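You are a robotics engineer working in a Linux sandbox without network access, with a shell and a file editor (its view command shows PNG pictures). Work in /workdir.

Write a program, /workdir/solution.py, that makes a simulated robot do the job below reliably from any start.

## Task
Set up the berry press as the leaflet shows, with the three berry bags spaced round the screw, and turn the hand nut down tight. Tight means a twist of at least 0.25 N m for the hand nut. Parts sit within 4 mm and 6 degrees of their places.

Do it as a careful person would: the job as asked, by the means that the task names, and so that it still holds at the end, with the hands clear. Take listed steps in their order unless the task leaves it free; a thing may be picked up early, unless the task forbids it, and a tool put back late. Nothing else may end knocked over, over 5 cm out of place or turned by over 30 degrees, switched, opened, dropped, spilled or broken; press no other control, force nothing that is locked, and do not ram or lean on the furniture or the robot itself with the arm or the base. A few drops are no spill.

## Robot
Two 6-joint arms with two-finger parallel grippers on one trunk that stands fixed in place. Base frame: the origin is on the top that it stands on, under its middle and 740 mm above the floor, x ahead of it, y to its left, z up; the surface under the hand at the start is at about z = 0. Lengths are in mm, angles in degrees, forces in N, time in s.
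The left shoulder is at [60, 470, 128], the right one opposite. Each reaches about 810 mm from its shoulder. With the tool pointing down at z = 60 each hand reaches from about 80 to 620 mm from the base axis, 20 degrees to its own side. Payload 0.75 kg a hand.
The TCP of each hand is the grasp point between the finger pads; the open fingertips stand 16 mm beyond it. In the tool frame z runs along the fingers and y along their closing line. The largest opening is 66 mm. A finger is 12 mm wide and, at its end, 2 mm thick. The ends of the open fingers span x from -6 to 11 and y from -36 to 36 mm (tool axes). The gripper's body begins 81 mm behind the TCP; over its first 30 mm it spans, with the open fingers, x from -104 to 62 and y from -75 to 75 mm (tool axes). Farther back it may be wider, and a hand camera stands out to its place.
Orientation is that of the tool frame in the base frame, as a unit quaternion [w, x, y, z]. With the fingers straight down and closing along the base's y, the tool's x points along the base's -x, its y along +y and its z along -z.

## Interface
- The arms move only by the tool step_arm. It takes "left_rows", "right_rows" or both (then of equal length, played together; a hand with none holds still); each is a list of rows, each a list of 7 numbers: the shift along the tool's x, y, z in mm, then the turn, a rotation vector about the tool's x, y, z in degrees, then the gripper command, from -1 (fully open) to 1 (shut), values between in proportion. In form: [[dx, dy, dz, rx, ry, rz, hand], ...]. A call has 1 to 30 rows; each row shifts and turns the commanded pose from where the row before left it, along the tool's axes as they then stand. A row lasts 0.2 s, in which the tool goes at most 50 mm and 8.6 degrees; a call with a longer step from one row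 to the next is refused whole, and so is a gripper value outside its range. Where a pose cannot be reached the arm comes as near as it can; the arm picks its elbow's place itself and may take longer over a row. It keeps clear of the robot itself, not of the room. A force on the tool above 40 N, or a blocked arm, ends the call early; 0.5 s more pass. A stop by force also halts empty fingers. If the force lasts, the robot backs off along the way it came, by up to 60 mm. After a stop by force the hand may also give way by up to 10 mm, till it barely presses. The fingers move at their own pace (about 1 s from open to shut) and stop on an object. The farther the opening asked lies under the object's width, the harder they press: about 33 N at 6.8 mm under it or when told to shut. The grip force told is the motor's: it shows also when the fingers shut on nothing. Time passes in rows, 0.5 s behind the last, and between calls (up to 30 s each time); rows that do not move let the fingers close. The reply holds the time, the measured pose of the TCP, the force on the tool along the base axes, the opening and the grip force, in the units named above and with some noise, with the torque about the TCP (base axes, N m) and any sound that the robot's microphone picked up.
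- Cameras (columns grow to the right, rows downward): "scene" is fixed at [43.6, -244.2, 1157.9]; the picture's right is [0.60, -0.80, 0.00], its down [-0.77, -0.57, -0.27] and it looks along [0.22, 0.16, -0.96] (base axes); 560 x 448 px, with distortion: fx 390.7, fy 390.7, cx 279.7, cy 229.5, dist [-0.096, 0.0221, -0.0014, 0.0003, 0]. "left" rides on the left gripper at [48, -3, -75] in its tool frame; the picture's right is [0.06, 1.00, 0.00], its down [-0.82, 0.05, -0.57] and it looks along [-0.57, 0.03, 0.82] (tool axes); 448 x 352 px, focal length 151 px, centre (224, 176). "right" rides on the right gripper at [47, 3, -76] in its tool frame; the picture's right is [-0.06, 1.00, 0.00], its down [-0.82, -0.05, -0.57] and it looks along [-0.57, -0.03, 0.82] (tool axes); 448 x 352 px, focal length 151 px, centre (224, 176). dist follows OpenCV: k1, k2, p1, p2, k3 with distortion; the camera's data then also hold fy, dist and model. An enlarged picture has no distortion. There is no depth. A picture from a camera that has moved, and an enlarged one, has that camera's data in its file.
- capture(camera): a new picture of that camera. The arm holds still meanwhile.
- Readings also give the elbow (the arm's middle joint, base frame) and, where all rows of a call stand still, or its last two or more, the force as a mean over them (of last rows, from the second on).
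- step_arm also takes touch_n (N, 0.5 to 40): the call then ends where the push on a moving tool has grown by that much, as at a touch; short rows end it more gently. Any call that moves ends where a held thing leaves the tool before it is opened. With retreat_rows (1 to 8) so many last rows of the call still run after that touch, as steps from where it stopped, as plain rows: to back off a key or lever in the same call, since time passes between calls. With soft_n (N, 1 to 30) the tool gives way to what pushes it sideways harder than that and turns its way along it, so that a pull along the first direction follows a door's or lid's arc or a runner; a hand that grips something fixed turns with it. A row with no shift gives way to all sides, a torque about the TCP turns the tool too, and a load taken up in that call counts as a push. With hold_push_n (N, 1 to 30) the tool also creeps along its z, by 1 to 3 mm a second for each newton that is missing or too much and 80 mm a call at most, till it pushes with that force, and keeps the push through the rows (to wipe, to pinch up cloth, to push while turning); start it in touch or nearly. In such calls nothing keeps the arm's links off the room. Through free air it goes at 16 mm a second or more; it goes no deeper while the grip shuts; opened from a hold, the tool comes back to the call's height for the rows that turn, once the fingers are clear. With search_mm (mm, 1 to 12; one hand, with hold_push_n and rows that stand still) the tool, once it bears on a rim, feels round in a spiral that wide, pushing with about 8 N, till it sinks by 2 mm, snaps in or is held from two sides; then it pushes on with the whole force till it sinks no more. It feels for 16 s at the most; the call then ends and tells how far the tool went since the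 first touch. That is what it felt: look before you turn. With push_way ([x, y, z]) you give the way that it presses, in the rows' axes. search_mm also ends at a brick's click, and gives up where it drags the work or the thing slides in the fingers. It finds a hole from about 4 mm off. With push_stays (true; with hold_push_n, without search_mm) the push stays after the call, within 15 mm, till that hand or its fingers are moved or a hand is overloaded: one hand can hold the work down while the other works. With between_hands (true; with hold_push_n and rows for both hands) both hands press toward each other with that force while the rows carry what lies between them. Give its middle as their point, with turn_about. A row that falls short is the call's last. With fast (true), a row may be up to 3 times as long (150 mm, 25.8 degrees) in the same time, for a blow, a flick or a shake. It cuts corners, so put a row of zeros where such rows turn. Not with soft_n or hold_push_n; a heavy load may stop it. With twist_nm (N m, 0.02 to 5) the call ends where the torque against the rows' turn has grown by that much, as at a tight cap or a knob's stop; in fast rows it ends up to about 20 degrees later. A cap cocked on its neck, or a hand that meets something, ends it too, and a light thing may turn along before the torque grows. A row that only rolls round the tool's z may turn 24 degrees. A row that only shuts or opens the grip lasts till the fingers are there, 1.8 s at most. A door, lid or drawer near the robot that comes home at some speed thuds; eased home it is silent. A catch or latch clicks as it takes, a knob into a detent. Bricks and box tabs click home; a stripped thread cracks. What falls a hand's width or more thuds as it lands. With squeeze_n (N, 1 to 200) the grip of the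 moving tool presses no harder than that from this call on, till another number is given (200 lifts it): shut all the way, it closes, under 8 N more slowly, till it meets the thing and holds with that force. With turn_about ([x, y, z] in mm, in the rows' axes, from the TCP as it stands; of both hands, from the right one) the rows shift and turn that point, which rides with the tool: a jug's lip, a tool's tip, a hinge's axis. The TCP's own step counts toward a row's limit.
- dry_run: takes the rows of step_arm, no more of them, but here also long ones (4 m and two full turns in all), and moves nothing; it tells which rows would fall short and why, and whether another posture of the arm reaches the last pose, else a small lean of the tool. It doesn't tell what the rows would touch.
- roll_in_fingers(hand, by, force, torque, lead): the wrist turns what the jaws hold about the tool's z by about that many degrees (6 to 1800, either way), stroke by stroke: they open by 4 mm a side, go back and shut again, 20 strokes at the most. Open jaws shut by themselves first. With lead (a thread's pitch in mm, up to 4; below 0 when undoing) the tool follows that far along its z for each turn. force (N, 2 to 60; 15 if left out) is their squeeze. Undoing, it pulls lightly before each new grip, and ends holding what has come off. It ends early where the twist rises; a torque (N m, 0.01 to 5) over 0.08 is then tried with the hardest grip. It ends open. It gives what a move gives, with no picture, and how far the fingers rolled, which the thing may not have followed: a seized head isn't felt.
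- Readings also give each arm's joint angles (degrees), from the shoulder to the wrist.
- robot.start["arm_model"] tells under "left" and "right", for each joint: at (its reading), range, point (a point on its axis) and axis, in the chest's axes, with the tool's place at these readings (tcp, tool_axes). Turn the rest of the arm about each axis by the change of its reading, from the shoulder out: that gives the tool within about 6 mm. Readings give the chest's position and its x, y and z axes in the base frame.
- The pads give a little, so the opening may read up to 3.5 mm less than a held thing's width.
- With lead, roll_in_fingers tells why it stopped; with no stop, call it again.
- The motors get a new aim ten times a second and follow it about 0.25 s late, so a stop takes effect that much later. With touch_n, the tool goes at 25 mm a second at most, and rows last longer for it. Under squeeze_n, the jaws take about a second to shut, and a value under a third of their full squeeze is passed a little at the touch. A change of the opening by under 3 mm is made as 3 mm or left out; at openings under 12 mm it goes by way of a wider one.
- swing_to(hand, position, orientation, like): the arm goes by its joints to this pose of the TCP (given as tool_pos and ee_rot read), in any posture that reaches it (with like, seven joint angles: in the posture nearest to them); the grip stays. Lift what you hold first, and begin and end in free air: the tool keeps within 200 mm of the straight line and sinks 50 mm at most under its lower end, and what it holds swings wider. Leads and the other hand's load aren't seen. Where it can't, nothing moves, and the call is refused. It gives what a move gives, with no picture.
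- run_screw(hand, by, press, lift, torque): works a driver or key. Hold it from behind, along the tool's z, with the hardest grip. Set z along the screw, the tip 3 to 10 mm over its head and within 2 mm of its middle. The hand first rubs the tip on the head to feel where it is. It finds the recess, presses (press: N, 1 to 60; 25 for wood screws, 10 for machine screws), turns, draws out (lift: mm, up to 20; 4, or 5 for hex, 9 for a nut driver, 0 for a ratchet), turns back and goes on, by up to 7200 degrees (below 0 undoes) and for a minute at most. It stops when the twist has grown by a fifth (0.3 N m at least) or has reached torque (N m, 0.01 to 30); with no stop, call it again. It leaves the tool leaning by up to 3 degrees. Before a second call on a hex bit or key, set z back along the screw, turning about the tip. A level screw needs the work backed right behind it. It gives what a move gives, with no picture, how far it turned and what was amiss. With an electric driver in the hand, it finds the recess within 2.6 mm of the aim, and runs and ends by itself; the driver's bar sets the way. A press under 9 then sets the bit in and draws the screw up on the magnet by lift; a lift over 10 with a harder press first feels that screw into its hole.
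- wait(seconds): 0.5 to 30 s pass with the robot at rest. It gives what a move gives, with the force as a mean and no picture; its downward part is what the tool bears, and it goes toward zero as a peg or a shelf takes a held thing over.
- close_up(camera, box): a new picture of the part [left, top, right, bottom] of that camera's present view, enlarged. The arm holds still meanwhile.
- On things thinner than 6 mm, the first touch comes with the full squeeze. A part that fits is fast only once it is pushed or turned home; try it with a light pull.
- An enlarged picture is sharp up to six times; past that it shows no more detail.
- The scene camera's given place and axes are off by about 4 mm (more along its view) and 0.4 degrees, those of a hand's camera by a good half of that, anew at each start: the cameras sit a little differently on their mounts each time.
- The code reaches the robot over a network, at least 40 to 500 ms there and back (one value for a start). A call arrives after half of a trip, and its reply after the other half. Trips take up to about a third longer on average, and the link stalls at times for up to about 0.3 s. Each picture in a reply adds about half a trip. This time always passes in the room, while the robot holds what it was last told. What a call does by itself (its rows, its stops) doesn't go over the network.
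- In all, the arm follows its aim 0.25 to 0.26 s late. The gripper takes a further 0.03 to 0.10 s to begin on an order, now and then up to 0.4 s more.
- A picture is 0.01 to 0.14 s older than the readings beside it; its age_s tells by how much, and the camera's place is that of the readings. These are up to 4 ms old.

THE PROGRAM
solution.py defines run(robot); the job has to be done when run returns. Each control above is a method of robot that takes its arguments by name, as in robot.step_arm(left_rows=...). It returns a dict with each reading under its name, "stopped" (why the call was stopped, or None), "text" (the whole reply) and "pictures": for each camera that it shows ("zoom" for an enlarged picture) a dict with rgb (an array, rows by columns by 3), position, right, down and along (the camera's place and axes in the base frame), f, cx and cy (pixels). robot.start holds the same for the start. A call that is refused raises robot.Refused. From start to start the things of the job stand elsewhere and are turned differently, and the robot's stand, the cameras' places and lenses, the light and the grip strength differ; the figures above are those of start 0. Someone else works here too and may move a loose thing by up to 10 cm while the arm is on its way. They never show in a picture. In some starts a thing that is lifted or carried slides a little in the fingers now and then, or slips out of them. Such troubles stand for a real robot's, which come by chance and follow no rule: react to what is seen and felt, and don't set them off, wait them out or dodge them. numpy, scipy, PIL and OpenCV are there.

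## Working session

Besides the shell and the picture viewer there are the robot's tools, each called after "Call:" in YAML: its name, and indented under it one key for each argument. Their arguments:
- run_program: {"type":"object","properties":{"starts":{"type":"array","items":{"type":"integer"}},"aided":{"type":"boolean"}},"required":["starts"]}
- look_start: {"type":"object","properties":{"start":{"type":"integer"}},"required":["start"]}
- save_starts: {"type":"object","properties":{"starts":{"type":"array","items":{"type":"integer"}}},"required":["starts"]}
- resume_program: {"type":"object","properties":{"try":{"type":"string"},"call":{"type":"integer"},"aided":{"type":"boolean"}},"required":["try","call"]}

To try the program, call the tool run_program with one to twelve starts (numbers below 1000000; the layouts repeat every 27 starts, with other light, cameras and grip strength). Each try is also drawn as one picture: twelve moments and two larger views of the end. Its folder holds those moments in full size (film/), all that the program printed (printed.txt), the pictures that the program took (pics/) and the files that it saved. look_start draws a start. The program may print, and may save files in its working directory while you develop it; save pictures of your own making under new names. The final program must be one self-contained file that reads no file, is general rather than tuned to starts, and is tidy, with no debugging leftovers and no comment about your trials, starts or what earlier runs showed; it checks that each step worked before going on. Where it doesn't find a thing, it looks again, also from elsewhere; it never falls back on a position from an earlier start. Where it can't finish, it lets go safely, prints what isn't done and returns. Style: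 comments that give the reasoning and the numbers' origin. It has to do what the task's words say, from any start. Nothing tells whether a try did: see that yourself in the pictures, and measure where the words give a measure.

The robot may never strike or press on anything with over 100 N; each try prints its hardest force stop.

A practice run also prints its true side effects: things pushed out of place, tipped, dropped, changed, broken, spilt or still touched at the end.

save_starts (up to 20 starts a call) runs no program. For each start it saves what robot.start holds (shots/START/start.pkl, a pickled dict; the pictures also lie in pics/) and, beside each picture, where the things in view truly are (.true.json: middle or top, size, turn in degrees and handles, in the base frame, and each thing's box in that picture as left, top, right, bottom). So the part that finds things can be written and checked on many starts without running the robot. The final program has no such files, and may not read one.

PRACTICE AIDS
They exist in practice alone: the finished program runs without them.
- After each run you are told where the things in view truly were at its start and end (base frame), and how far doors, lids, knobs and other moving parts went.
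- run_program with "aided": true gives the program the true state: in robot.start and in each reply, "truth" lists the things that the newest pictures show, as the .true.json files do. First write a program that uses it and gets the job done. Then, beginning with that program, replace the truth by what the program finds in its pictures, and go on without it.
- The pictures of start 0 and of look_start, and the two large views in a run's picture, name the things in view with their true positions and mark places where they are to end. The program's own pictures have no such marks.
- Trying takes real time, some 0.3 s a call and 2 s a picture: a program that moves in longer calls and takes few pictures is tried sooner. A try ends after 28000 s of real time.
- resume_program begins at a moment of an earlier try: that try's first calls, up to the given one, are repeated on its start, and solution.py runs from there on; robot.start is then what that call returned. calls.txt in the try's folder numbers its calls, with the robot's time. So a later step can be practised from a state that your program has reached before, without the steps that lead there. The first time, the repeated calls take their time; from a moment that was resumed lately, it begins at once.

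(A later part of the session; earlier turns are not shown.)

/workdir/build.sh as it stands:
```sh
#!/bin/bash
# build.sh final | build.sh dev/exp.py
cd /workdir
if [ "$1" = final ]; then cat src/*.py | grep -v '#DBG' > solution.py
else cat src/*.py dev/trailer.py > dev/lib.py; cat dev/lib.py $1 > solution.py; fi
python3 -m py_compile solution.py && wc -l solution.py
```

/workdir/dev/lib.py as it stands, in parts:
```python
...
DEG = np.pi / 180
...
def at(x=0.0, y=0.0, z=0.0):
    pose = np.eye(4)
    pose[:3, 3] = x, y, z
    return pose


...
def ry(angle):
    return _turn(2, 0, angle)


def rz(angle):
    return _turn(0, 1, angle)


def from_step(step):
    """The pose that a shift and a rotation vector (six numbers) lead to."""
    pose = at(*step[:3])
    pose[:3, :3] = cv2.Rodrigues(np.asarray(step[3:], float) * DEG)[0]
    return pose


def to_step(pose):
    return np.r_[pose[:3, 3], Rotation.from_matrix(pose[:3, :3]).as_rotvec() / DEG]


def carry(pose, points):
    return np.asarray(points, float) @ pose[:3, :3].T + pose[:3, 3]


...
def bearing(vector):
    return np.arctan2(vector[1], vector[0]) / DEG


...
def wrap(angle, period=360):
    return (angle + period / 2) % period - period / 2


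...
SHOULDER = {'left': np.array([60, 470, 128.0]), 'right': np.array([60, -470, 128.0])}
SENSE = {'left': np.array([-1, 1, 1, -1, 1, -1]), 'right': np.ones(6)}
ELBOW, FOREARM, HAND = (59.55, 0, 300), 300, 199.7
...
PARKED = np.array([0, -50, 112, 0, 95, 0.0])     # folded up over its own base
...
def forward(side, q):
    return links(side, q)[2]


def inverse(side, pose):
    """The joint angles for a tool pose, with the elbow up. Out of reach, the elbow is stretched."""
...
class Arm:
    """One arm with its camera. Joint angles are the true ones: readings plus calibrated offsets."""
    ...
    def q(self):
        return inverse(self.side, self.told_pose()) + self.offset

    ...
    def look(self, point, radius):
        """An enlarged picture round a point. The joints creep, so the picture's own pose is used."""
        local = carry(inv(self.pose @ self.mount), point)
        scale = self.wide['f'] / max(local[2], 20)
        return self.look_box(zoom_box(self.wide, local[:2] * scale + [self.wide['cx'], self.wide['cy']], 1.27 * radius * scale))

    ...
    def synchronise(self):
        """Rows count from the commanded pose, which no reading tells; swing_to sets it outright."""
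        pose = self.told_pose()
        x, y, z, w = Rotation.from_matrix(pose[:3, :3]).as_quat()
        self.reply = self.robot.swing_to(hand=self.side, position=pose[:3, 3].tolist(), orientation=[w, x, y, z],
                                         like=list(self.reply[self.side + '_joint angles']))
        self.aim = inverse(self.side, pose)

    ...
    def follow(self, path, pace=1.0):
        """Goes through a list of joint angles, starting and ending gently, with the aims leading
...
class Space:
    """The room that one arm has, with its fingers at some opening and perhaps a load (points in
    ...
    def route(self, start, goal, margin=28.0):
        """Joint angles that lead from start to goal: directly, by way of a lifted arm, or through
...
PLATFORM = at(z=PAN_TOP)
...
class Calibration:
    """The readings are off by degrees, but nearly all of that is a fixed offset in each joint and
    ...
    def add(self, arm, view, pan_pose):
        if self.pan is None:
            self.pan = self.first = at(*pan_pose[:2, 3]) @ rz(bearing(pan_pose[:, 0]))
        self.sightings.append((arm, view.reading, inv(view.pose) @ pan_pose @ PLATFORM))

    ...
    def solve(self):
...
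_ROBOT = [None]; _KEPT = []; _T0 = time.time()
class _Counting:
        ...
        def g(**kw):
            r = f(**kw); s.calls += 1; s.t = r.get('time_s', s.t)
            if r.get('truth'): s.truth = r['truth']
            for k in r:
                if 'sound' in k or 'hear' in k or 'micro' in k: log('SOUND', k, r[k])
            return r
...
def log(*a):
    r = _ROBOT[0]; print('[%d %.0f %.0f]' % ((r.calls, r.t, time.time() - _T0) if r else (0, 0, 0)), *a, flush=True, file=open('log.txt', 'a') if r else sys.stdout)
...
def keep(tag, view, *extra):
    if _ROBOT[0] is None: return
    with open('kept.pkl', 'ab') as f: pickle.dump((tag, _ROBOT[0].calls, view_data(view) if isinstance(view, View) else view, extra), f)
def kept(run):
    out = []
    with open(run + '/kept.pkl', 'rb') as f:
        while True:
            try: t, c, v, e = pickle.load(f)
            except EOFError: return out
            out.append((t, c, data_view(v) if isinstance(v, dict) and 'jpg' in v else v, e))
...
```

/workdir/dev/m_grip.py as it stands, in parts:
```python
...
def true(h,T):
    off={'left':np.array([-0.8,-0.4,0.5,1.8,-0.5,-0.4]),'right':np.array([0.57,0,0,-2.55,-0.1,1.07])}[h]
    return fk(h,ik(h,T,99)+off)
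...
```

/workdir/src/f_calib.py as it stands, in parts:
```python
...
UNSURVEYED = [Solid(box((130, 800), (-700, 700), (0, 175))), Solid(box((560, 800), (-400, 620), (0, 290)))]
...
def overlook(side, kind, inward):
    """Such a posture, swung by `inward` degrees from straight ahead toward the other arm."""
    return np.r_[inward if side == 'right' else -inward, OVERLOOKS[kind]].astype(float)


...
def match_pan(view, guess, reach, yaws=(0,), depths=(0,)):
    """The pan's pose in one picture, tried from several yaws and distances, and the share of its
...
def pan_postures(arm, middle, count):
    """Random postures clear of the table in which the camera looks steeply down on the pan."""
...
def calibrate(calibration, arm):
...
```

```bash
cd /workdir/dev; cat > m_cal3.py <<'E'
from lib import *
import sys
def load(run):
    s=int(run.split('start')[1])
    class R: start=pickle.load(open(f'../shots/{s}/start.pkl','rb'))
    arms=[Arm(R,h) for h in ('left','right')]; K=kept('../runs/'+run); cal=Calibration(arms); n=-1
    for t,c,v,e in K:
        if t=='first': n+=1
        if t in('first','cal'):
            p=e[0]
            if cal.pan is not None: p=p@rz(36*round(wrap(bearing(cal.pan[:,0])-bearing(p[:,0]))/36))
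            cal.add(arms[n],v,p)
    cal.solve(); cal.solve()
    import json
    T=[t for t in json.load(open(f'../shots/{s}/pics/000_scene.true.json')) if 'pan' in t['name']] if 0 else K[-1][3][2]
    return arms,cal,T
def fk(side,q,x):
    # x: 6 per link x 7 places
    d=lambda k: from_step(x[6*k:6*k+6])
    return at(*SHOULDER[side])@d(0)@rz(q[0])@d(1)@ry(q[1])@at(*ELBOW)@d(2)@ry(q[2])@at(z=FOREARM)@d(3)@rz(q[3])@d(4)@ry(q[4])@d(5)@rz(q[5])@at(z=HAND)
if __name__=='__main__':
  for run in sys.argv[1:]:
    arms,cal,T=load(run)
    print(run,[t for t in T if 'pan' in str(t)])
    for i,arm in enumerate(arms):
        S=[(r,s) for a,r,s in cal.sightings if a is arm]
        def res(v,extra):
            x=np.zeros(36); g=np.zeros(6)
            for k,e in zip(extra,v[15:]):
                if k<36: x[k]=e
                else: g[k-36]=e
            pan=cal.pan@at(*v[12:14])@rz(v[14]); back=inv(pan@PLATFORM)
            m=np.array([to_step(back@fk(arm.side,r+v[:6]+g*(r-[0,0,90,0,80,0])/100,x)@arm.told_mount@from_step(v[6:12])@s) for r,s in S])
            return np.r_[(m/[0.4,0.4,0.7,0.2,0.2,0.15]).ravel(),v[:12]/cal.spread[:12],v[12:15]/50,v[15:]/5]
        v0=np.r_[cal.values[12*i:12*i+12],0,0,0]
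        r=least_squares(res,v0,args=([],)); print(arm.side,'alone cost %.1f'%r.cost,r.x,to_step(cal.pan@at(*r.x[12:14])@rz(r.x[14])))
        out=[]
        for k in range(42):
            r2=least_squares(res,np.r_[r.x,0],args=([k],),max_nfev=8); out.append((r2.cost,k,r2.x))
        for c,k,x in sorted(out,key=lambda o:o[0])[:4]: print('   %.1f'%c,k//6,'xyzABC'[k%6] if k<36 else k-35,'%.2f'%x[-1],x[:6],to_step(cal.pan@at(*x[12:14])@rz(x[14]))[[0,1,5]])
E
python3 m_cal3.py 013_start0 013_start8 012_start3 012_start13 2>&1 | cut -c1-260
```

```text
013_start0 [{'name': 'press pan', 'centre': [287.0, -86.0, 85.0], 'size': [208.0, 228.0, 170.0], 'yaw': -99.0, 'tilt': 0, 'foot_top_z': [0.0, 170.0]}]
left alone cost 6.7 [-0.28 -0.15 -0.06  0.01 -0.01  0.05  1.66  2.89 -0.01 -0.08  0.21  0.12  7.2  -0.61  0.72] [295.36 -88.58   0.     0.     0.    27.09]
   5.2 0 A -0.32 [-0.08  0.19 -0.09  0.06 -0.02  0.23] [297.46 -87.75  27.15]
   5.4 0 B 0.23 [-0.41 -0.23 -0.07  0.06  0.01  0.32] [294.   -88.93  26.73]
   5.4 4 y 0.98 [-0.29 -0.13 -0.07 -0.07 -0.01  0.14] [295.56 -88.39  26.99]
   5.4 5 y 0.98 [-0.29 -0.13 -0.07 -0.07 -0.01  0.14] [295.56 -88.39  26.99]
right alone cost 70.1 [ 0.06  0.41  0.17 -3.41  3.69  1.01 -1.02 -0.01  0.21 -0.03  0.    0.03  0.94 -1.79 -0.29] [290.28 -92.41   0.     0.     0.    26.09]
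   40.9 4 A -0.33 [ 0.06  0.32  0.25 -3.46  3.67  1.23] [290.29 -92.63  26.19]
   47.1 2 C -0.53 [ 0.14  0.37  0.21 -3.47  3.69  0.77] [292.62 -94.09  25.91]
   50.2 0 A -0.69 [ 0.43 -0.16  0.1  -3.3   3.81  1.33] [287.44 -91.18  26.23]
   50.9 2 A 0.20 [ 0.05  0.37  0.17 -3.57  3.68  0.95] [290.12 -92.1   26.13]
013_start8 [{'name': 'press pan', 'centre': [283.0, 46.0, 85.0], 'size': [208.0, 228.0, 170.0], 'yaw': -91.0, 'tilt': 0, 'foot_top_z': [0.0, 170.0]}]
left alone cost 8.7 [ 0.12 -0.11  0.19 -0.82  0.67 -1.09  1.77  0.76 -3.04  0.05 -0.21 -0.19 -2.95 -2.55 -0.03] [289.03  44.25   0.     0.     0.    -1.  ]
   6.9 1 A -0.15 [ 0.11 -0.09  0.18 -0.74  0.67 -1.04] [289.26  44.41  -1.04]
   7.3 3 A 0.06 [ 0.12 -0.11  0.2  -0.85  0.67 -1.06] [288.83  44.17  -1.08]
   7.3 0 A -0.18 [ 0.13  0.06  0.19 -0.8   0.65 -1.02] [289.2   44.2   -1.04]
   7.7 2 y 0.58 [ 0.11 -0.11  0.19 -0.86  0.67 -1.07] [289.24  44.4   -1.03]
right alone cost 10.3 [-0.18 -0.64  0.68  1.85 -0.61 -4.09 -0.24  4.17 -0.04 -0.1   0.08  0.01 -4.11  3.34  0.15] [287.98  50.15   0.     0.     0.    -0.82]
   5.4 0 A 0.46 [-0.37 -0.17  0.66  1.79 -0.65 -4.31] [289.86  49.57  -0.83]
   9.1 0 B 0.20 [ 0.22 -0.72  0.68  1.82 -0.6  -4.3 ] [284.24  51.63  -0.25]
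   9.2 4 y -0.80 [-0.18 -0.61  0.66  1.93 -0.61 -4.16] [288.11  50.07  -0.75]
   9.2 5 y -0.80 [-0.18 -0.61  0.66  1.93 -0.61 -4.16] [288.11  50.07  -0.75]
012_start3 [{'name': 'press pan', 'centre': [325.0, 84.0, 85.0], 'size': [208.0, 228.0, 170.0], 'yaw': -92.0, 'tilt': 0, 'foot_top_z': [0.0, 170.0]}]
Traceback (most recent call last):
  File "/workdir/dev/m_cal3.py", line 36, in <module>
    r=least_squares(res,v0,args=([],)); print(arm.side,'alone cost %.1f'%r.cost,r.x,to_step(cal.pan@at(*r.x[12:14])@rz(r.x[14])))
  File "/workdir/dev/m_cal3.py", line 34, in res
    return np.r_[(m/[0.4,0.4,0.7,0.2,0.2,0.15]).ravel(),v[:12]/cal.spread[:12],v[12:15]/50,v[15:]/5]
                  ~^~~~~~~~~~~~~~~~~~~~~~~~~~~
ValueError: operands could not be broadcast together with shapes (0,) (6,) 
```

```bash
cd /workdir/dev; cat > m_cal4.py <<'E'
from m_cal3 import *
def torques(side,q):
    # gravity torque pattern on each joint (unit masses at the elbow, wrist, hand)
    F=[at(*SHOULDER[side])]; F.append(F[0]@rz(q[0])); F.append(F[1]@ry(q[1])@at(*ELBOW)); F.append(F[2]@ry(q[2])@at(z=FOREARM)); F.append(F[3]@rz(q[3])); F.append(F[4]@ry(q[4]))
    tool=F[5]@rz(q[5])@at(z=HAND)
    ax=[F[0][:3,2],F[1][:3,1],F[2][:3,1],F[3][:3,2],F[4][:3,1],F[5][:3,2]]
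    M=[(2,0.8,F[2][:3,3]*.7+.3*F[0][:3,3]),(3,0.7,(F[2][:3,3]+F[3][:3,3])/2),(6,0.8,carry(tool,[-10,0,-120]))]
    return np.array([sum(m*np.cross(p-F[j][:3,3],[0,0,-9.81])@ax[j]/1000 for k,m,p in M if j<k) for j in range(6)])
if __name__=='__main__':
  for run in sys.argv[1:]:
    arms,cal,T=load(run)
    print(run,[t['centre'] for t in T if 'pan' in str(t)])
    for i,arm in enumerate(arms):
        S=[(r,s,torques(arm.side,r)) for a,r,s in cal.sightings if a is arm]
        names=[f'tau{j+1}' for j in range(6)]+[f'sgn{j+1}' for j in range(6)]+[f'sin{j+1}' for j in range(6)]+[f'cos{j+1}' for j in range(6)]+['depth']
        def mis(v,extra):
            x=np.zeros(25)
            for k,e in zip(extra,v[15:]): x[k]=e
            pan=cal.pan@at(*v[12:14])@rz(v[14]); back=inv(pan@PLATFORM); out=[]
            for r,s,t in S:
                s=s.copy(); s[2,3]*=1+x[24]/100
                out.append(to_step(back@forward(arm.side,r+v[:6]+x[:6]*t+x[6:12]*np.tanh(t/0.03)+x[12:18]*np.sin(r*DEG)+x[18:24]*np.cos(r*DEG))@arm.told_mount@from_step(v[6:12])@s))
            return np.array(out)
        def res(v,extra):
            return np.r_[(mis(v,extra)/[0.4,0.4,0.7,0.2,0.2,0.15]).ravel(),v[:12]/cal.spread[:12],v[12:15]/50,v[15:]/5]
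        v0=np.r_[cal.values[12*i:12*i+12],0,0,0]
        r=least_squares(res,v0,args=([],)); print(arm.side,'alone cost %.1f'%r.cost,r.x,to_step(cal.pan@at(*r.x[12:14])@rz(r.x[14])))
        base=[]; x0=r.x
        for it in range(3 if r.cost>15 else 1):
            out=[]
            for k in range(25):
                r2=least_squares(res,np.r_[x0,0],args=(base+[k],),max_nfev=8); out.append((r2.cost,k,r2.x))
            out.sort(key=lambda o:o[0])
            for c,k,x in out[:3]: print('   '*(it+1),'%.1f'%c,names[k],x[15:],x[:6],to_step(cal.pan@at(*x[12:14])@rz(x[14]))[[0,1,5]])
            base.append(out[0][1]); x0=out[0][2]
E
python3 m_cal4.py 013_start0 013_start8 2>&1 | cut -c1-260; ls ../runs
```

```text
013_start0 [[287.0, -86.0, 85.0]]
left alone cost 6.7 [-0.28 -0.15 -0.06  0.01 -0.01  0.05  1.66  2.89 -0.01 -0.08  0.21  0.12  7.2  -0.61  0.72] [295.36 -88.58   0.     0.     0.    27.09]
    6.5 sgn5 [-0.31] [-0.27 -0.14 -0.07 -0.01  0.29  0.08] [295.29 -88.69  27.07]
    6.5 tau5 [-0.18] [-0.27 -0.18 -0.   -0.01  0.    0.09] [295.17 -88.46  27.05]
    6.5 sin6 [-0.05] [-0.28 -0.16 -0.05  0.01 -0.02  0.04] [295.36 -88.59  27.1 ]
right alone cost 70.1 [ 0.06  0.41  0.17 -3.41  3.69  1.01 -1.02 -0.01  0.21 -0.03  0.    0.03  0.94 -1.79 -0.29] [290.28 -92.41   0.     0.     0.    26.09]
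    58.6 tau4 [0.6] [ 0.05  0.22  0.23 -3.34  3.82  0.97] [289.57 -93.17  26.13]
    60.2 sin4 [-0.3] [ 0.05  0.26  0.2  -3.36  3.82  0.97] [289.66 -93.1   26.13]
    60.9 cos3 [-0.25] [ 0.06  0.59 -0.26 -3.4   3.83  1.05] [291.19 -90.84  26.07]
       51.1 tau5 [0.76 0.61] [ 0.05  0.2   0.09 -3.34  3.81  1.02] [289.95 -92.6   26.09]
       52.0 tau3 [0.59 0.5 ] [ 0.05  0.36 -1.86 -3.36  3.93  1.03] [290.41 -91.97  26.09]
       52.0 cos5 [0.7  0.23] [ 0.05  0.22  0.07 -3.34  3.83  1.01] [290.02 -92.41  26.09]
          48.8 sin3 [ 0.78  0.62 -0.29] [ 0.05  0.17  0.36 -3.33  3.8   1.01] [289.91 -92.64  26.09]
          49.2 tau6 [ 0.79  0.61 -2.91] [ 0.05  0.18  0.11 -3.34  3.79  1.  ] [290.   -92.56  26.08]
          49.2 sgn5 [ 0.79  0.72 -0.07] [ 0.05  0.17  0.13 -3.34  3.84  1.01] [289.85 -92.8   26.09]
013_start8 [[283.0, 46.0, 85.0]]
left alone cost 8.7 [ 0.12 -0.11  0.19 -0.82  0.67 -1.09  1.77  0.76 -3.04  0.05 -0.21 -0.19 -2.95 -2.55 -0.03] [289.03  44.25   0.     0.     0.    -1.  ]
    7.9 tau3 [-0.13] [ 0.12 -0.15  0.72 -0.82  0.64 -1.08] [288.83  44.59  -1.01]
    8.1 tau5 [-0.16] [ 0.12 -0.13  0.24 -0.83  0.68 -1.07] [288.88  44.43  -1.02]
    8.2 cos5 [-0.05] [ 0.12 -0.13  0.24 -0.82  0.66 -1.08] [288.89  44.5   -1.01]
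right alone cost 10.3 [-0.18 -0.64  0.68  1.85 -0.61 -4.09 -0.24  4.17 -0.04 -0.1   0.08  0.01 -4.11  3.34  0.15] [287.98  50.15   0.     0.     0.    -0.82]
    9.4 sin4 [0.11] [-0.18 -0.55  0.63  1.83 -0.65 -4.08] [288.19  50.4   -0.83]
    9.4 tau4 [-0.19] [-0.18 -0.55  0.62  1.83 -0.64 -4.08] [288.19  50.38  -0.83]
    9.7 sgn4 [-0.04] [-0.18 -0.58  0.64  1.85 -0.63 -4.09] [288.11  50.34  -0.83]
002_start1
003_start1
005_start1
006_start12
007_start12
008_start1
008_start16
008_start6
009_start6
010_start6
011_start12
011_start2
012_start0
012_start1
012_start11
012_start12
012_start13
012_start15
012_start2
012_start3
012_start7
012_start8
013_start0
013_start8
```

```bash
cd /workdir/dev; cat > m_cal5.py <<'E'
from m_cal3 import *
def jac(side,q):
    F=[at(*SHOULDER[side])]; F.append(F[0]@rz(q[0])); F.append(F[1]@ry(q[1])@at(*ELBOW)); F.append(F[2]@ry(q[2])@at(z=FOREARM)); F.append(F[3]@rz(q[3])); F.append(F[4]@ry(q[4]))
    tool=F[5]@rz(q[5])@at(z=HAND)
    ax=[F[0][:3,2],F[1][:3,1],F[2][:3,1],F[3][:3,2],F[4][:3,1],F[5][:3,2]]
    return tool,np.array([np.r_[np.cross(a,tool[:3,3]-f[:3,3])*DEG,a] for a,f in zip(ax,F)]).T
def lin(side,q,o,mode):
    if mode==0: return forward(side,q+o)
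    if mode==1:
        T,J=jac(side,q); s=J@o; return at(*(T[:3,3]+s[:3]))@from_step(np.r_[0,0,0,s[3:]])@at(*-T[:3,3])@T
    if mode==2:
        T0=forward(side,q); qq=q+o
        for _ in range(2):
            T,J=jac(side,qq); s=J@o; P=at(*(T0[:3,3]+s[:3]))@from_step(np.r_[0,0,0,s[3:]])@at(*-T0[:3,3])@T0; qq=inverse(side,P)
        return P
if __name__=='__main__':
  for run in sys.argv[1:]:
    arms,cal,T=load(run)
    print(run,[t['centre'] for t in T if 'pan' in str(t)])
    for i,arm in enumerate(arms):
        S=[(r,s) for a,r,s in cal.sightings if a is arm]
        if len(S)<5: continue
        print(arm.side, arm.q-arm.offset, np.array(arm.reply[arm.side+'_joint angles'])[[0,1,3,4,5,6]]*SENSE[arm.side])
        for mode,ms in ((0,1),(1,1),(2,1),(0,20)):
            sp=cal.spread[:12].copy(); sp[9:]*=ms
            def res(v):
                pan=cal.pan@at(*v[12:14])@rz(v[14]); back=inv(pan@PLATFORM)
                m=np.array([to_step(back@lin(arm.side,r,v[:6],mode)@arm.told_mount@from_step(v[6:12])@s) for r,s in S])
                return np.r_[(m/[0.4,0.4,0.7,0.2,0.2,0.15]).ravel(),v[:12]/sp,v[12:15]/50]
            v0=np.r_[cal.values[12*i:12*i+12],0,0,0]
            r=least_squares(res,v0); print(arm.side,mode,'cost %.1f'%r.cost,r.x[:12],to_step(cal.pan@at(*r.x[12:14])@rz(r.x[14]))[[0,1,5]])
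E
python3 m_cal5.py 013_start0 013_start8 012_start13 011_start12 011_start2 2>&1 | cut -c1-260
```

```text
013_start0 [[287.0, -86.0, 85.0]]
left [-51.16  12.77  73.64   0.09  94.25 -51.04] [-51.1  12.8  73.6  -0.   94.3 -51. ]
left 0 cost 6.7 [-0.28 -0.15 -0.06  0.01 -0.01  0.05  1.66  2.89 -0.01 -0.08  0.21  0.12] [295.36 -88.58  27.09]
left 1 cost 6.7 [-0.19 -0.15 -0.06  0.01 -0.01  0.05  1.66  2.89 -0.   -0.08  0.21  0.12] [296.22 -88.22  27.18]
left 2 cost 6.7 [-0.33 -0.15 -0.06  0.01 -0.01  0.05  1.66  2.89 -0.01 -0.08  0.21  0.12] [294.84 -88.78  27.04]
left 0 cost 6.3 [-0.28 -0.15 -0.06  0.01 -0.01  0.92  0.94  2.86 -0.02 -0.08  0.71 -0.58] [295.36 -88.58  27.09]
right [51.82 16.66 68.15  0.01 95.92 51.82] [51.8 16.7 68.   0.1 96.1 51.7]
right 0 cost 70.1 [ 0.06  0.41  0.17 -3.41  3.69  1.01 -1.02 -0.01  0.21 -0.03  0.    0.03] [290.28 -92.41  26.09]
right 1 cost 47.1 [ 0.16  0.36  0.17 -3.49  3.69  1.07 -0.9   0.23 -0.23 -0.03 -0.    0.05] [289.76 -92.09  26.21]
right 2 cost 106.0 [ 1.03  0.43  0.2  -3.29  3.69  0.78 -1.04 -0.32  0.67 -0.04 -0.07  0.13] [283.64 -88.39  27.07]
right 0 cost 70.0 [ 0.06  0.41  0.17 -3.41  3.69  0.01 -0.2  -0.03  0.21 -0.03 -0.57  0.85] [290.28 -92.41  26.08]
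013_start8 [[283.0, 46.0, 85.0]]
left [-29.76  -9.15  94.52   0.13  95.1  -29.63] [-29.7  -9.1  94.5   0.1  95.1 -29.6]
left 0 cost 8.7 [ 0.12 -0.11  0.19 -0.82  0.67 -1.09  1.77  0.76 -3.04  0.05 -0.21 -0.19] [289.03  44.25  -1.  ]
left 1 cost 8.8 [ 0.51 -0.11  0.19 -0.82  0.67 -1.08  1.78  0.77 -3.06  0.05 -0.21 -0.19] [291.93  45.81  -0.61]
left 2 cost 8.5 [-0.64 -0.11  0.2  -0.83  0.66 -1.08  1.75  0.75 -3.    0.05 -0.2  -0.19] [283.36  41.29  -1.77]
left 0 cost 7.9 [ 0.12 -0.11  0.19 -0.82  0.67  0.38  0.64  0.75 -3.06  0.05  0.63 -1.41] [289.03  44.25  -0.98]
right [-0.1  -3.91 89.77 -0.   94.71 -0.1 ] [-0.1 -3.9 89.7  0.  94.8 -0.2]
right 0 cost 10.3 [-0.18 -0.64  0.68  1.85 -0.61 -4.09 -0.24  4.17 -0.04 -0.1   0.08  0.01] [287.98  50.15  -0.82]
right 1 cost 9.6 [-2.84 -0.63  0.69  1.82 -0.69 -4.13 -0.22  4.26 -0.16 -0.12  0.07  0.03] [312.13  39.39  -3.45]
right 2 cost 9.9 [ 1.9  -0.58  0.67  1.85 -0.6  -4.1  -0.27  4.3  -0.41 -0.11  0.08  0.02] [268.88  57.57   1.24]
right 0 cost 9.8 [-0.18 -0.64  0.68  1.85 -0.62 -2.29 -1.62  4.14 -0.05 -0.11  1.12 -1.46] [287.98  50.15  -0.82]
012_start13 [[330.0, 100.0, 85.0]]
right [ 0.12 -4.02 99.11 -0.11 85.25  0.13] [ 0.1 -3.9 99.  -0.1 85.4  0.1]
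right 0 cost 722242.5 [   0.16 -115.86  128.1    -0.58   -5.39   -1.64    4.38  186.83 -411.11    1.72    0.8     0.46] [  69.25 -490.8  -179.96]
right 1 cost 2001585.7 [   9.07    5.78   25.15  -17.38   84.42 -293.02  -59.42  231.91 -390.85   28.2  -122.69  280.54] [  58.16 -402.03 -168.  ]
right 2 cost 1590168.2 [ 10.44 -46.13  67.19   0.71  -5.18  71.36  24.27 176.81 -97.76  10.25  31.23 -64.32] [  87.06 -379.5  -169.74]
right 0 cost 722219.8 [   0.09 -115.86  128.11   -0.58   -5.38    0.6    -0.75  187.07 -411.06    1.78    2.07   -1.37] [  69.22 -490.82  179.96]
011_start12 [[330.0, 100.0, 85.0]]
right [ 0.12 -3.98 99.11 -0.11 85.44  0.24] [ 0.1 -3.9 99.1 -0.1 85.5  0.2]
right 0 cost 620074.6 [   0.1  -123.18  133.34   -0.43   -6.42   -3.43   15.49   67.05 -400.86    0.44   -1.32   -1.26] [  72.72 -484.38 -178.43]
right 1 cost 2093466.4 [   0.2   -21.06   59.82   19.47   49.22  259.6   135.46  200.51 -306.54  -10.13  137.4  -235.99] [  81.2  -393.41  178.35]
right 2 cost 1309610.6 [  10.22  -48.83   70.97    1.53   -3.53   53.23  -64.72  108.75 -115.27    7.85   26.09  -48.45] [ 108.18 -379.32 -169.89]
right 0 cost 620047.1 [   0.1  -123.18  133.34   -0.41   -6.42    1.3    -2.9    66.8  -401.12    0.38    1.36   -5.26] [  72.72 -484.38 -178.32]
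011_start2 [[394.0, 17.0, 85.0]]
right [ 0.09 -3.97 99.02 -0.12 85.41 -0.13] [ 0.1 -3.9 99.  -0.1 85.4 -0.2]
right 0 cost 443669.3 [   0.04 -124.83  133.66   -0.66   -6.13   -2.86    1.38   66.41 -409.16    1.05    0.11    0.09] [  64.28 -475.11  -92.74]
right 1 cost 1813986.5 [ -7.11 -63.97  93.76   7.41  12.05  66.85 -44.98 132.79 -64.91  -9.38  41.11 -94.75] [ 112.69 -438.07  -60.04]
right 2 cost 944273.0 [   2.29  -39.57   77.11    9.43  -19.7    48.6   -67.94   82.89 -196.18    2.48   22.12  -40.61] [ 122.14 -433.95 -101.93]
right 0 cost 443662.9 [   0.05 -124.83  133.66   -0.66   -6.14   -2.86    1.38   66.54 -409.19    1.08    0.11    0.1 ] [  64.28 -475.11  -92.74]
```

```bash
cd /workdir/dev; cat > m_cal6.py <<'E'
from m_cal5 import *
arms,cal,T=load('013_start0'); i=1; arm=arms[1]
S=[(r,s) for a,r,s in cal.sightings if a is arm]
pan=at(296.9,-87.6)@rz(27)
print('told mount',to_step(arm.told_mount))
# true camera pose from the true pan -> equivalent joint offsets per sighting
for r,s in S:
    cam=pan@PLATFORM@inv(s); tool=cam@inv(arm.told_mount); told=forward('right',r)
    print(r,'dq',inverse('right',tool)-r,'dp',tool[:3,3]-told[:3,3], 'tool',to_step(inv(told)@tool))
arm=arms[0]; S=[(r,s) for a,r,s in cal.sightings if a is arm]
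for r,s in S:
    cam=pan@PLATFORM@inv(s); tool=cam@inv(arm.told_mount); told=forward('left',r)
    print(r,'dq',inverse('left',tool)-r,'dp',tool[:3,3]-told[:3,3], 'tool',to_step(inv(told)@tool))
E
python3 m_cal6.py 2>&1 | cut -c1-260
```

```text
told mount [ 47.91   3.34 -76.16 -26.83 -28.43  90.22]
[ 64.45  25.13  47.95   2.77 112.74  33.54] dq [-0.58  0.87 -0.85 -3.57  3.57 -0.58] dp [ 10.57 -14.61  -1.46] tool [ -1.44 -17.96   1.62   4.62   1.26   1.48]
[ 70.3  -19.34 108.31  -6.08  53.21 161.35] dq [-1.39  1.47 -0.7  -1.77  3.22 -1.85] dp [ 12.62  -8.88 -10.54] tool [-14.43   9.57   7.02  -0.68  -4.65  -1.83]
[ 27.3   12.24  67.38  41.52  92.58 135.66] dq [ 0.65  3.04 -3.93 -3.72  5.02  1.62] dp [  1.85  -5.77 -12.27] tool [-10.76   6.76   5.08   0.6   -5.97   0.88]
[ 15.78 -30.7  125.42  49.94  76.62  16.53] dq [ 1.07  2.79 -1.59 -3.83  3.11  0.31] dp [ -2.59  -3.62 -12.4 ] tool [  0.35 -12.07   5.28   5.07   3.39  -0.32]
[ 87.03  -3.44  96.62 -36.9   79.21 -73.45] dq [-1.09  0.98 -0.43 -3.41  2.5  -0.44] dp [16.58 -8.03  2.83] tool [16.89  4.07  6.73 -2.51  4.26 -0.5 ]
[  56.96  -23.09  103.77   -4.29   61.99 -123.29] dq [-1.13  1.9  -1.03 -2.15  3.12 -1.22] dp [11.14 -8.72 -9.99] tool [ 7.02 13.61  8.1  -4.81 -0.18 -1.33]
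[  27.59    6.35   75.8    27.51   85.22 -144.12] dq [ 0.67  2.8  -3.31 -3.77  4.63  1.16] dp [  2.35  -6.09 -10.42] tool [ 3.99 10.05  5.87 -5.58 -1.42  0.18]
[  39.01   35.18   35.98   23.31  107.43 -152.77] dq [ 0.42  5.12 -8.48 -3.28  7.48  2.12] dp [ 4.37 -8.86 -8.52] tool [ 2.08 12.16  4.25 -5.21 -2.3   1.75]
[  87.14  -45.01  135.97  -36.58   41.22 -154.3 ] dq [-4.65  0.87  0.12  1.37 -0.02 -5.33] dp [19.61 -6.21 -6.97] tool [-9.81 17.78  7.7  -2.68 -2.67 -2.11]
[  66.88   17.41   58.92   -8.36   90.87 -161.72] dq [-0.25  2.1  -2.43 -3.4   4.38 -0.21] dp [ 10.47 -10.13  -4.56] tool [-1.67 14.24  5.24 -4.55 -2.82  0.28]
[  35.04  -41.03  131.61   29.19   40.4  -165.36] dq [-0.5   2.72 -0.98 -1.29  3.22 -2.1 ] dp [  2.12  -0.07 -15.14] tool [-5.96 10.33  9.56 -2.81 -3.96 -2.21]
[-74.17  21.6   48.93  15.79 101.34  27.99] dq [-0.03  0.57 -1.71  0.15  0.64  0.6 ] dp [ 0.7  -1.93  4.25] tool [-1.86  2.18 -3.75 -0.29 -0.37  0.29]
[-55.15  35.36  34.84 -15.37  88.07 166.54] dq [-0.01 -0.77  0.82 -0.58 -0.15  0.4 ] dp [-3.17  1.01  3.33] tool [-1.91  2.65 -3.39 -0.59 -0.05  0.37]
[-50.95   4.61  87.07 -18.72  53.53 146.92] dq [-0.07 -0.5   0.28 -0.68 -0.03  0.59] dp [-3.09 -0.03  3.01] tool [-2.11  2.49 -2.82 -0.65 -0.16  0.3 ]
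[-72.28   7.97  73.13  17.36  67.69 115.5 ] dq [-0.41 -0.42  0.18 -0.12 -0.2   0.02] dp [-3.99 -0.61  2.61] tool [-2.19  2.39 -3.55 -0.62 -0.03  0.24]
[-57.51  31.88  38.51 -10.16 104.14  19.2 ] dq [ 0.14  1.35 -3.11  0.01  1.51  0.25] dp [ 2.84 -1.58  3.68] tool [-2.61  2.05 -3.62 -0.18 -0.2   0.41]
[-55.19  11.45  68.86 -13.99  87.17   8.16] dq [ 0.31  0.32 -1.01  0.01  0.47  0.56] dp [ 3.11 -0.15  3.04] tool [-2.26  2.08 -3.08 -0.11 -0.26  0.44]
[-47.39  34.53  45.62 -38.95  91.77 -87.52] dq [ 0.39 -0.38  0.6  -0.22  0.32  0.94] dp [0.76 3.66 0.51] tool [-1.71  2.21 -2.52 -0.25  0.18  0.51]
[ -68.8     6.72   73.8    -6.69   66.57 -123.59] dq [ 0.13 -0.95  1.03 -0.31 -0.09  0.68] dp [-1.55  4.45  1.23] tool [-1.76  2.77 -3.6  -0.09  0.19  0.44]
[ -74.85   35.28   28.75    3.97   95.08 -134.51] dq [-0.03 -1.42  1.96 -0.24 -0.49  0.26] dp [-2.2   3.76  2.8 ] tool [-1.46  2.67 -4.18 -0.21  0.14  0.35]
[ -79.01  -10.69  110.75   17.07   31.83 -152.14] dq [-0.03 -0.81  0.86 -0.39 -0.2   0.65] dp [-1.83  3.76 -0.13] tool [-1.6   2.3  -3.11 -0.14  0.25  0.35]
[ -34.33    6.97   94.53  -55.19   58.27 -153.02] dq [ 0.13 -0.57  0.64 -0.62  0.37  0.83] dp [-3.33  1.61  1.81] tool [-2.39  2.53 -2.2  -0.57 -0.05  0.38]
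```

```bash
cd /workdir/dev; cat > m_cal7.py <<'E'
from m_cal5 import *
from m_cal4 import torques
arms,cal,T=load('013_start0'); i=1; arm=arms[1]
S=[(r,s) for a,r,s in cal.sightings if a is arm]
prev=[overlook('right','far',57)]+[r for r,s in S[:-1]]
D=[np.sign(r-p) for (r,s),p in zip(S,prev)]
def mis(v,f):
    pan=cal.pan@at(*v[12:14])@rz(v[14]); back=inv(pan@PLATFORM)
    return np.array([to_step(back@f(k,r,v)@arm.told_mount@from_step(v[6:12])@s) for k,(r,s) in enumerate(S)])
def go(name,f,n,show=False,sp=5):
    res=lambda v: np.r_[(mis(v,f)/[0.4,0.4,0.7,0.2,0.2,0.15]).ravel(),v[:12]/cal.spread[:12],v[12:15]/50,v[15:]/sp]
    r=least_squares(res,np.r_[cal.values[12:24],0,0,0,np.zeros(n)],max_nfev=20)
    print(name,'cost %.1f'%r.cost,r.x[:12],r.x[15:],to_step(cal.pan@at(*r.x[12:14])@rz(r.x[14]))[[0,1,5]])
    if show:
        for (q,s),m in zip(S,mis(r.x,f)): print('   ',q,m)
go('plain',lambda k,r,v:forward('right',r+v[:6]),0,True)
go('dir',lambda k,r,v:forward('right',r+v[:6]+D[k]*v[15:21]),6)
go('base',lambda k,r,v:at(60,-470,128)@from_step(v[15:21])@at(-60,470,-128)@forward('right',r+v[:6]),6,True)
def sep(k,r,v):
    T=forward('right',r+v[:6]); T[:3,3]=forward('right',r+v[:6]+v[15:21])[:3,3]; return T
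go('sep',sep,6,True)
def scal(k,r,v):
    T=forward('right',r+v[:6]); T[:3,3]+=(T[:3,3]-forward('right',r)[:3,3])*v[15]; return T
go('scale',scal,1)
def links_(k,r,v):
    x=np.zeros(36); x[[3,4,9,11,15,17,21,27,33]]=v[15:24]; return fk('right',r+v[:6],x)
go('twists',links_,9,True,1)
E
python3 m_cal7.py 2>&1 | cut -c1-260
```

```text
plain cost 70.1 [ 0.06  0.41  0.17 -3.41  3.69  1.01 -1.02 -0.01  0.21 -0.03  0.    0.03] [] [290.28 -92.41  26.09]
    [ 64.45  25.13  47.95   2.77 112.74  33.54] [ 0.18  0.18 -0.92 -0.48  0.42 -0.  ]
    [ 70.3  -19.34 108.31  -6.08  53.21 161.35] [ 0.34 -0.46  0.18  0.   -0.1  -0.12]
    [ 27.3   12.24  67.38  41.52  92.58 135.66] [-1.01  0.97  0.35  0.4   0.08  0.04]
    [ 15.78 -30.7  125.42  49.94  76.62  16.53] [-0.17 -0.72  0.72  0.58  0.17 -0.25]
    [ 87.03  -3.44  96.62 -36.9   79.21 -73.45] [-0.1   0.58  0.03  0.06  0.1   0.15]
    [  56.96  -23.09  103.77   -4.29   61.99 -123.29] [ 0.58 -0.34  0.15 -0.02  0.05 -0.03]
    [  27.59    6.35   75.8    27.51   85.22 -144.12] [-0.82  0.72  0.46  0.39  0.22  0.1 ]
    [  39.01   35.18   35.98   23.31  107.43 -152.77] [0.12 0.87 0.9  0.36 0.16 0.32]
    [  87.14  -45.01  135.97  -36.58   41.22 -154.3 ] [ 1.13  0.32  1.88 -0.07 -0.31 -0.1 ]
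    [  66.88   17.41   58.92   -8.36   90.87 -161.72] [-0.31 -0.04 -0.54  0.09  0.1   0.14]
    [  35.04  -41.03  131.61   29.19   40.4  -165.36] [ 0.07 -2.09 -0.2   0.05  0.29 -0.25]
dir cost 61.6 [ 0.06  0.53 -0.11 -3.36  3.76  0.98 -0.81 -0.64  1.03 -0.05  0.01  0.03] [-0.07  0.01  0.12 -0.07  0.04 -0.07] [290.9  -91.32  26.1 ]
base cost 44.9 [ 0.03 -0.19 -0.01 -3.29  3.94  1.35 -0.53  0.12 -0.62 -0.04 -0.02  0.01] [-0.01  0.01 -2.47 -0.59 -0.06  0.1 ] [289.24 -92.55  25.93]
    [ 64.45  25.13  47.95   2.77 112.74  33.54] [-0.15  0.36 -0.82 -0.69  0.24 -0.06]
    [ 70.3  -19.34 108.31  -6.08  53.21 161.35] [ 0.04 -0.29 -0.19  0.07 -0.06 -0.19]
    [ 27.3   12.24  67.38  41.52  92.58 135.66] [-0.82  0.7   0.27 -0.03 -0.06  0.2 ]
    [ 15.78 -30.7  125.42  49.94  76.62  16.53] [-0.07 -0.59  0.11  0.11  0.   -0.08]
    [ 87.03  -3.44  96.62 -36.9   79.21 -73.45] [-0.41  0.49 -0.78  0.28  0.02 -0.02]
    [  56.96  -23.09  103.77   -4.29   61.99 -123.29] [ 0.47 -0.15  0.11  0.01 -0.08 -0.07]
    [  27.59    6.35   75.8    27.51   85.22 -144.12] [-0.42  0.58  0.38  0.03  0.01  0.15]
    [  39.01   35.18   35.98   23.31  107.43 -152.77] [ 0.59  0.42  1.02 -0.   -0.04  0.36]
    [  87.14  -45.01  135.97  -36.58   41.22 -154.3 ] [ 1.01 -0.16  0.79  0.18 -0.12 -0.2 ]
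    [  66.88   17.41   58.92   -8.36   90.87 -161.72] [-0.43  0.32 -0.55  0.08 -0.01  0.03]
    [  35.04  -41.03  131.61   29.19   40.4  -165.36] [ 0.16 -1.69 -0.31 -0.06  0.11 -0.11]
sep cost 53.2 [ 0.09  0.19  0.13 -3.52  3.79  1.09 -1.14 -0.08 -0.7  -0.1  -0.    0.03] [-0.34  0.28  0.14  0.63  0.12  0.  ] [290.92 -93.32  26.06]
    [ 64.45  25.13  47.95   2.77 112.74  33.54] [ 0.35  0.1  -0.73 -0.47  0.15 -0.04]
    [ 70.3  -19.34 108.31  -6.08  53.21 161.35] [ 0.08 -0.2  -0.57  0.03 -0.23 -0.15]
    [ 27.3   12.24  67.38  41.52  92.58 135.66] [-0.89  0.28  0.92  0.25 -0.02  0.1 ]
    [ 15.78 -30.7  125.42  49.94  76.62  16.53] [-0.54 -0.34  1.7   0.43  0.03 -0.21]
    [ 87.03  -3.44  96.62 -36.9   79.21 -73.45] [-0.11  0.43 -0.96  0.25 -0.07  0.12]
    [  56.96  -23.09  103.77   -4.29   61.99 -123.29] [ 0.53  0.06 -0.47  0.04 -0.08 -0.03]
    [  27.59    6.35   75.8    27.51   85.22 -144.12] [-0.77  0.44  0.52  0.33  0.12  0.14]
    [  39.01   35.18   35.98   23.31  107.43 -152.77] [0.57 0.29 0.89 0.3  0.05 0.32]
    [  87.14  -45.01  135.97  -36.58   41.22 -154.3 ] [ 1.09  0.29  0.75  0.05 -0.41 -0.16]
    [  66.88   17.41   58.92   -8.36   90.87 -161.72] [-0.05  0.29 -1.28  0.13 -0.03  0.08]
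    [  35.04  -41.03  131.61   29.19   40.4  -165.36] [-0.25 -1.65 -0.31  0.03  0.19 -0.16]
scale cost 67.9 [-2.1   0.44  0.15 -3.33  3.65  0.97 -1.24  0.14 -0.08 -0.03  0.02  0.05] [0.05] [ 304.68 -101.86   23.96]
twists cost 21.6 [ 0.09 -0.21  0.12 -3.81  3.82  1.25 -0.78  0.03  0.39  0.01  0.01  0.03] [-0.48  0.29 -0.    0.01  0.03 -0.13  0.15 -0.32 -0.27] [290.94 -93.38  25.99]
    [ 64.45  25.13  47.95   2.77 112.74  33.54] [ 0.33 -0.29 -0.25 -0.63  0.36 -0.22]
    [ 70.3  -19.34 108.31  -6.08  53.21 161.35] [-0.02  0.24  0.29  0.09  0.01  0.02]
    [ 27.3   12.24  67.38  41.52  92.58 135.66] [-0.28  0.46 -0.46 -0.01 -0.08 -0.02]
    [ 15.78 -30.7  125.42  49.94  76.62  16.53] [ 0.28 -0.15  0.31  0.18 -0.   -0.12]
    [ 87.03  -3.44  96.62 -36.9   79.21 -73.45] [-0.38 -0.14  0.12  0.11  0.24  0.02]
    [  56.96  -23.09  103.77   -4.29   61.99 -123.29] [ 0.09 -0.17  0.19 -0.07  0.06  0.03]
    [  27.59    6.35   75.8    27.51   85.22 -144.12] [-0.57  0.2  -0.27 -0.03  0.07  0.07]
    [  39.01   35.18   35.98   23.31  107.43 -152.77] [ 0.53  0.3   0.53 -0.06 -0.    0.17]
    [  87.14  -45.01  135.97  -36.58   41.22 -154.3 ] [ 0.15  0.53  0.52 -0.02  0.03  0.02]
    [  66.88   17.41   58.92   -8.36   90.87 -161.72] [-0.2  -0.57  0.09  0.04  0.05  0.02]
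    [  35.04  -41.03  131.61   29.19   40.4  -165.36] [ 0.07 -0.4   0.43 -0.09  0.05  0.01]
```

```bash
cd /workdir/dev; python3 -c "
from lib import *
K=kept('../runs/013_start0')
for T in K[-1][3][1:]:
    print([ (t['name'],t['centre'],t['yaw']) for t in T if 'pan' in t['name']])
"; ls ../runs/013_start0; cat ../runs/013_start0/printed.txt | head; grep -n -i 'stop\|sound' ../runs/013_start0/calls.txt | head; sed -n 60,75p ../runs/013_start0/calls.txt | cut -c1-200
```

```text
[('press pan', [287.0, -86.0, 85.0], -99.0)]
[('press pan', [287.0, -86.0, 85.0], -99.0)]
calls.txt
film
film.png
kept.pkl
log.txt
pics
printed.txt
solution.py
60 89.8 s close_up
61 90.2 s close_up
62 92.2 s step_arm
63 94.9 s step_arm
64 95.2 s close_up
65 97.5 s step_arm
66 97.8 s close_up
67 103.3 s step_arm
68 103.5 s close_up
69 106.3 s step_arm
70 106.6 s close_up
71 111.0 s step_arm
72 111.2 s close_up
73 118.2 s step_arm
74 118.5 s close_up
75 121.4 s step_arm
```

```bash
cd /workdir/dev; cat > m_cal8.py <<'E'
from m_cal3 import *
def frames(side,q):
    F=[at(*SHOULDER[side])]; F.append(F[0]@rz(q[0])); F.append(F[1]@ry(q[1])@at(*ELBOW)); F.append(F[2]@ry(q[2])@at(z=FOREARM)); F.append(F[3]@rz(q[3])); F.append(F[4]@ry(q[4]))
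    return F,F[5]@rz(q[5])@at(z=HAND)
ROT=[rz,ry,ry,rz,ry,rz]
def seq(side,q,o,order):
    F,T=frames(side,q); E=np.eye(4)
    for j in order: E=F[j]@ROT[j](o[j])@inv(F[j])@E
    return E
def model(side,q,o,mode):
    T=forward(side,q)
    if mode==0: return forward(side,q+o)
    if mode==1: return seq(side,q,o,range(6))@T
    if mode==2:
        P=forward(side,q+o)
        for _ in range(2): P=inv(seq(side,inverse(side,P),-o,range(6)))@T
        return P
for run in sys.argv[1:]:
    arms,cal,T=load(run)
    for i,arm in enumerate(arms):
        S=[(r,s) for a,r,s in cal.sightings if a is arm]
        for mode in (0,1,2):
            def res(v):
                pan=cal.pan@at(*v[12:14])@rz(v[14]); back=inv(pan@PLATFORM)
                m=np.array([to_step(back@model(arm.side,r,v[:6],mode)@arm.told_mount@from_step(v[6:12])@s) for r,s in S])
                return np.r_[(m/[0.4,0.4,0.7,0.2,0.2,0.15]).ravel(),v[:12]/cal.spread[:12],v[12:15]/50,v[0]*10]
            v0=np.r_[cal.values[12*i:12*i+12],0,0,0]
            r=least_squares(res,v0,max_nfev=15); P=cal.pan@at(*r.x[12:14])@rz(r.x[14]); print(arm.side,mode,'cost %.1f'%r.cost,r.x[:12],to_step(P)[[0,1,5]],'radius %.1f'%norm((P[:3,3]-SHOULDER[arm.side])[:2]))
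E
python3 m_cal8.py 013_start0 013_start8 2>&1 | cut -c1-260
```

```text
left 0 cost 6.7 [-0.   -0.15 -0.06  0.01 -0.01  0.05  1.66  2.89 -0.01 -0.08  0.21  0.12] [298.06 -87.43  27.37] radius 606.1
left 1 cost 6.7 [-0.   -0.15 -0.06  0.01 -0.01  0.05  1.65  2.89 -0.01 -0.08  0.21  0.12] [298.06 -87.43  27.37] radius 606.1
left 2 cost 6.7 [-0.   -0.15 -0.06  0.01 -0.01  0.04  1.66  2.89 -0.   -0.08  0.2   0.12] [298.06 -87.43  27.37] radius 606.1
right 0 cost 70.1 [ 0.    0.41  0.17 -3.41  3.69  1.01 -1.02 -0.01  0.21 -0.03  0.    0.03] [290.65 -92.64  26.03] radius 442.3
right 1 cost 42.0 [-0.03  0.37  0.21 -3.53  3.64  1.17 -0.95  0.04  0.06 -0.02  0.03  0.03] [290.86 -93.34  26.05] radius 441.8
right 2 cost 125.1 [ 0.06  0.35  0.28 -3.33  3.63  0.34 -0.78 -0.15  0.28 -0.06 -0.28  0.42] [290.08 -91.94  26.09] radius 442.6
left 0 cost 8.7 [ 0.   -0.11  0.19 -0.82  0.67 -1.09  1.77  0.76 -3.04  0.05 -0.21 -0.19] [288.17  43.78  -1.12] radius 483.4
left 1 cost 8.8 [-0.01 -0.11  0.2  -0.81  0.68 -1.09  1.78  0.75 -3.02  0.05 -0.21 -0.19] [288.11  43.74  -1.12] radius 483.5
left 2 cost 8.6 [ 0.01 -0.11  0.19 -0.83  0.66 -1.09  1.76  0.77 -3.06  0.05 -0.21 -0.19] [288.23  43.82  -1.12] radius 483.4
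right 0 cost 10.3 [-0.   -0.64  0.68  1.85 -0.61 -4.09 -0.24  4.17 -0.04 -0.1   0.08  0.01] [286.33  50.87  -0.64] radius 567.9
right 1 cost 11.1 [-0.02 -0.66  0.72  1.83 -0.74 -4.09 -0.24  4.29 -0.2  -0.11  0.09 -0.  ] [286.36  50.54  -0.61] radius 567.6
right 2 cost 11.4 [ 0.02 -0.61  0.62  1.86 -0.49 -4.02 -0.28  4.06  0.14 -0.1   0.11 -0.02] [286.39  51.23  -0.68] radius 568.3
```

```bash
cd /workdir; cat > dev/x_cal.py <<'E'

def run(robot):
    robot = _ROBOT[0] = _Counting(robot)
    arms = [Arm(robot, s) for s in ('left', 'right')]
    for arm in arms:
        arm.synchronise(); arm.follow([PARKED])
    cal = Calibration(arms); arm = arms[1]
    calibrate(cal, arm)
    found = [q for _, q in pan_postures(arm, cal.pan[:3, 3], 900)][:70]
    while found:
        q = found.pop(int(np.argmin([abs(f - arm.q).max() for f in found])))
        arm.follow(Space(arm.side, UNSURVEYED).route(arm.q, q))
        view = arm.look(carry(cal.pan, [0, 0, 60]), 125)
        pose, share = match_pan(view, cal.pan, 12)
        log('cal', arm.side, q, 'share %.2f' % share, to_step(inv(cal.pan) @ pose)); keep('more', view, pose, share, arm.reply['right_joint angles'], arm.aim)
    keep('end', None, cal.pan, robot.truth, robot.start.get('truth'))
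E
./build.sh dev/x_cal.py
```

```text
856 solution.py
```

Call:
run_program:
  starts: [0]
  aided: true

```text
start 0: the program crashed; ended at 27 s after 16 calls; force stops 0; side effects: none; picture: runs/014_start0/film.png
truly, at the start (base frame, mm): press pan middle [287.0, -86.0, 85.0], turned -99.0 degrees; drain plate middle [570.0, -397.0, 10.0], turned -9.0 degrees; berry bag middle [474.0, 40.0, 25.0], turned -90.0 degrees; berry bag middle [470.0, 147.0, 25.0], turned -45.0 degrees; stave middle [147.0, 97.0, 54.0], turned -104.0 degrees; stave middle [227.0, 231.0, 54.0], turned -57.0 degrees; stave middle [282.0, 250.0, 54.0], turned 133.0 degrees; stave middle [485.0, 225.0, 54.0], turned 1.0 degrees; stave middle [107.0, 233.0, 54.0], turned -170.0 degrees; stave middle [231.0, 82.0, 54.0], turned -79.0 degrees; stave middle [297.0, 379.0, 54.0], turned -156.0 degrees; stave middle [252.0, 128.0, 54.0], turned 26.0 degrees; stave middle [68.0, 298.0, 54.0], turned 167.0 degrees; stave middle [204.0, 128.0, 54.0], turned 111.0 degrees; hoop middle [258.0, -500.0, 8.0], turned -147.0 degrees; ram middle [407.0, -296.0, 28.0], turned -94.0 degrees
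truly, at the end (base frame, mm): press pan middle [287.0, -86.0, 85.0], turned -99.0 degrees; drain plate middle [570.0, -397.0, 10.0], turned -9.0 degrees; berry bag middle [474.0, 40.0, 25.0], turned -90.0 degrees; berry bag middle [470.0, 147.0, 25.0], turned -45.0 degrees; berry bag middle [478.0, 327.0, 25.0], turned 120.0 degrees; stave middle [147.0, 97.0, 54.0], turned -104.0 degrees; stave middle [227.0, 231.0, 54.0], turned -57.0 degrees; stave middle [282.0, 250.0, 54.0], turned 133.0 degrees; stave middle [485.0, 225.0, 54.0], turned 1.0 degrees; stave middle [107.0, 233.0, 54.0], turned -170.0 degrees; stave middle [231.0, 82.0, 54.0], turned -79.0 degrees; stave middle [297.0, 379.0, 54.0], turned -156.0 degrees; stave middle [252.0, 128.0, 54.0], turned 26.0 degrees; stave middle [68.0, 298.0, 54.0], turned 167.0 degrees; stave middle [204.0, 128.0, 54.0], turned 111.0 degrees; hoop middle [258.0, -500.0, 8.0], turned -147.0 degrees
Traceback (most recent call last):
  File "solution.py", line 848, in run
    calibrate(cal, arm)
    ~~~~~~~~~^^^^^^^^^^
  File "solution.py", line 772, in calibrate
    view, pose = find_pan(arm)
                 ~~~~~~~~^^^^^
  File "solution.py", line 758, in find_pan
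    raise Trouble('the pan was not found')
<run_path>.Trouble: the pan was not found
```

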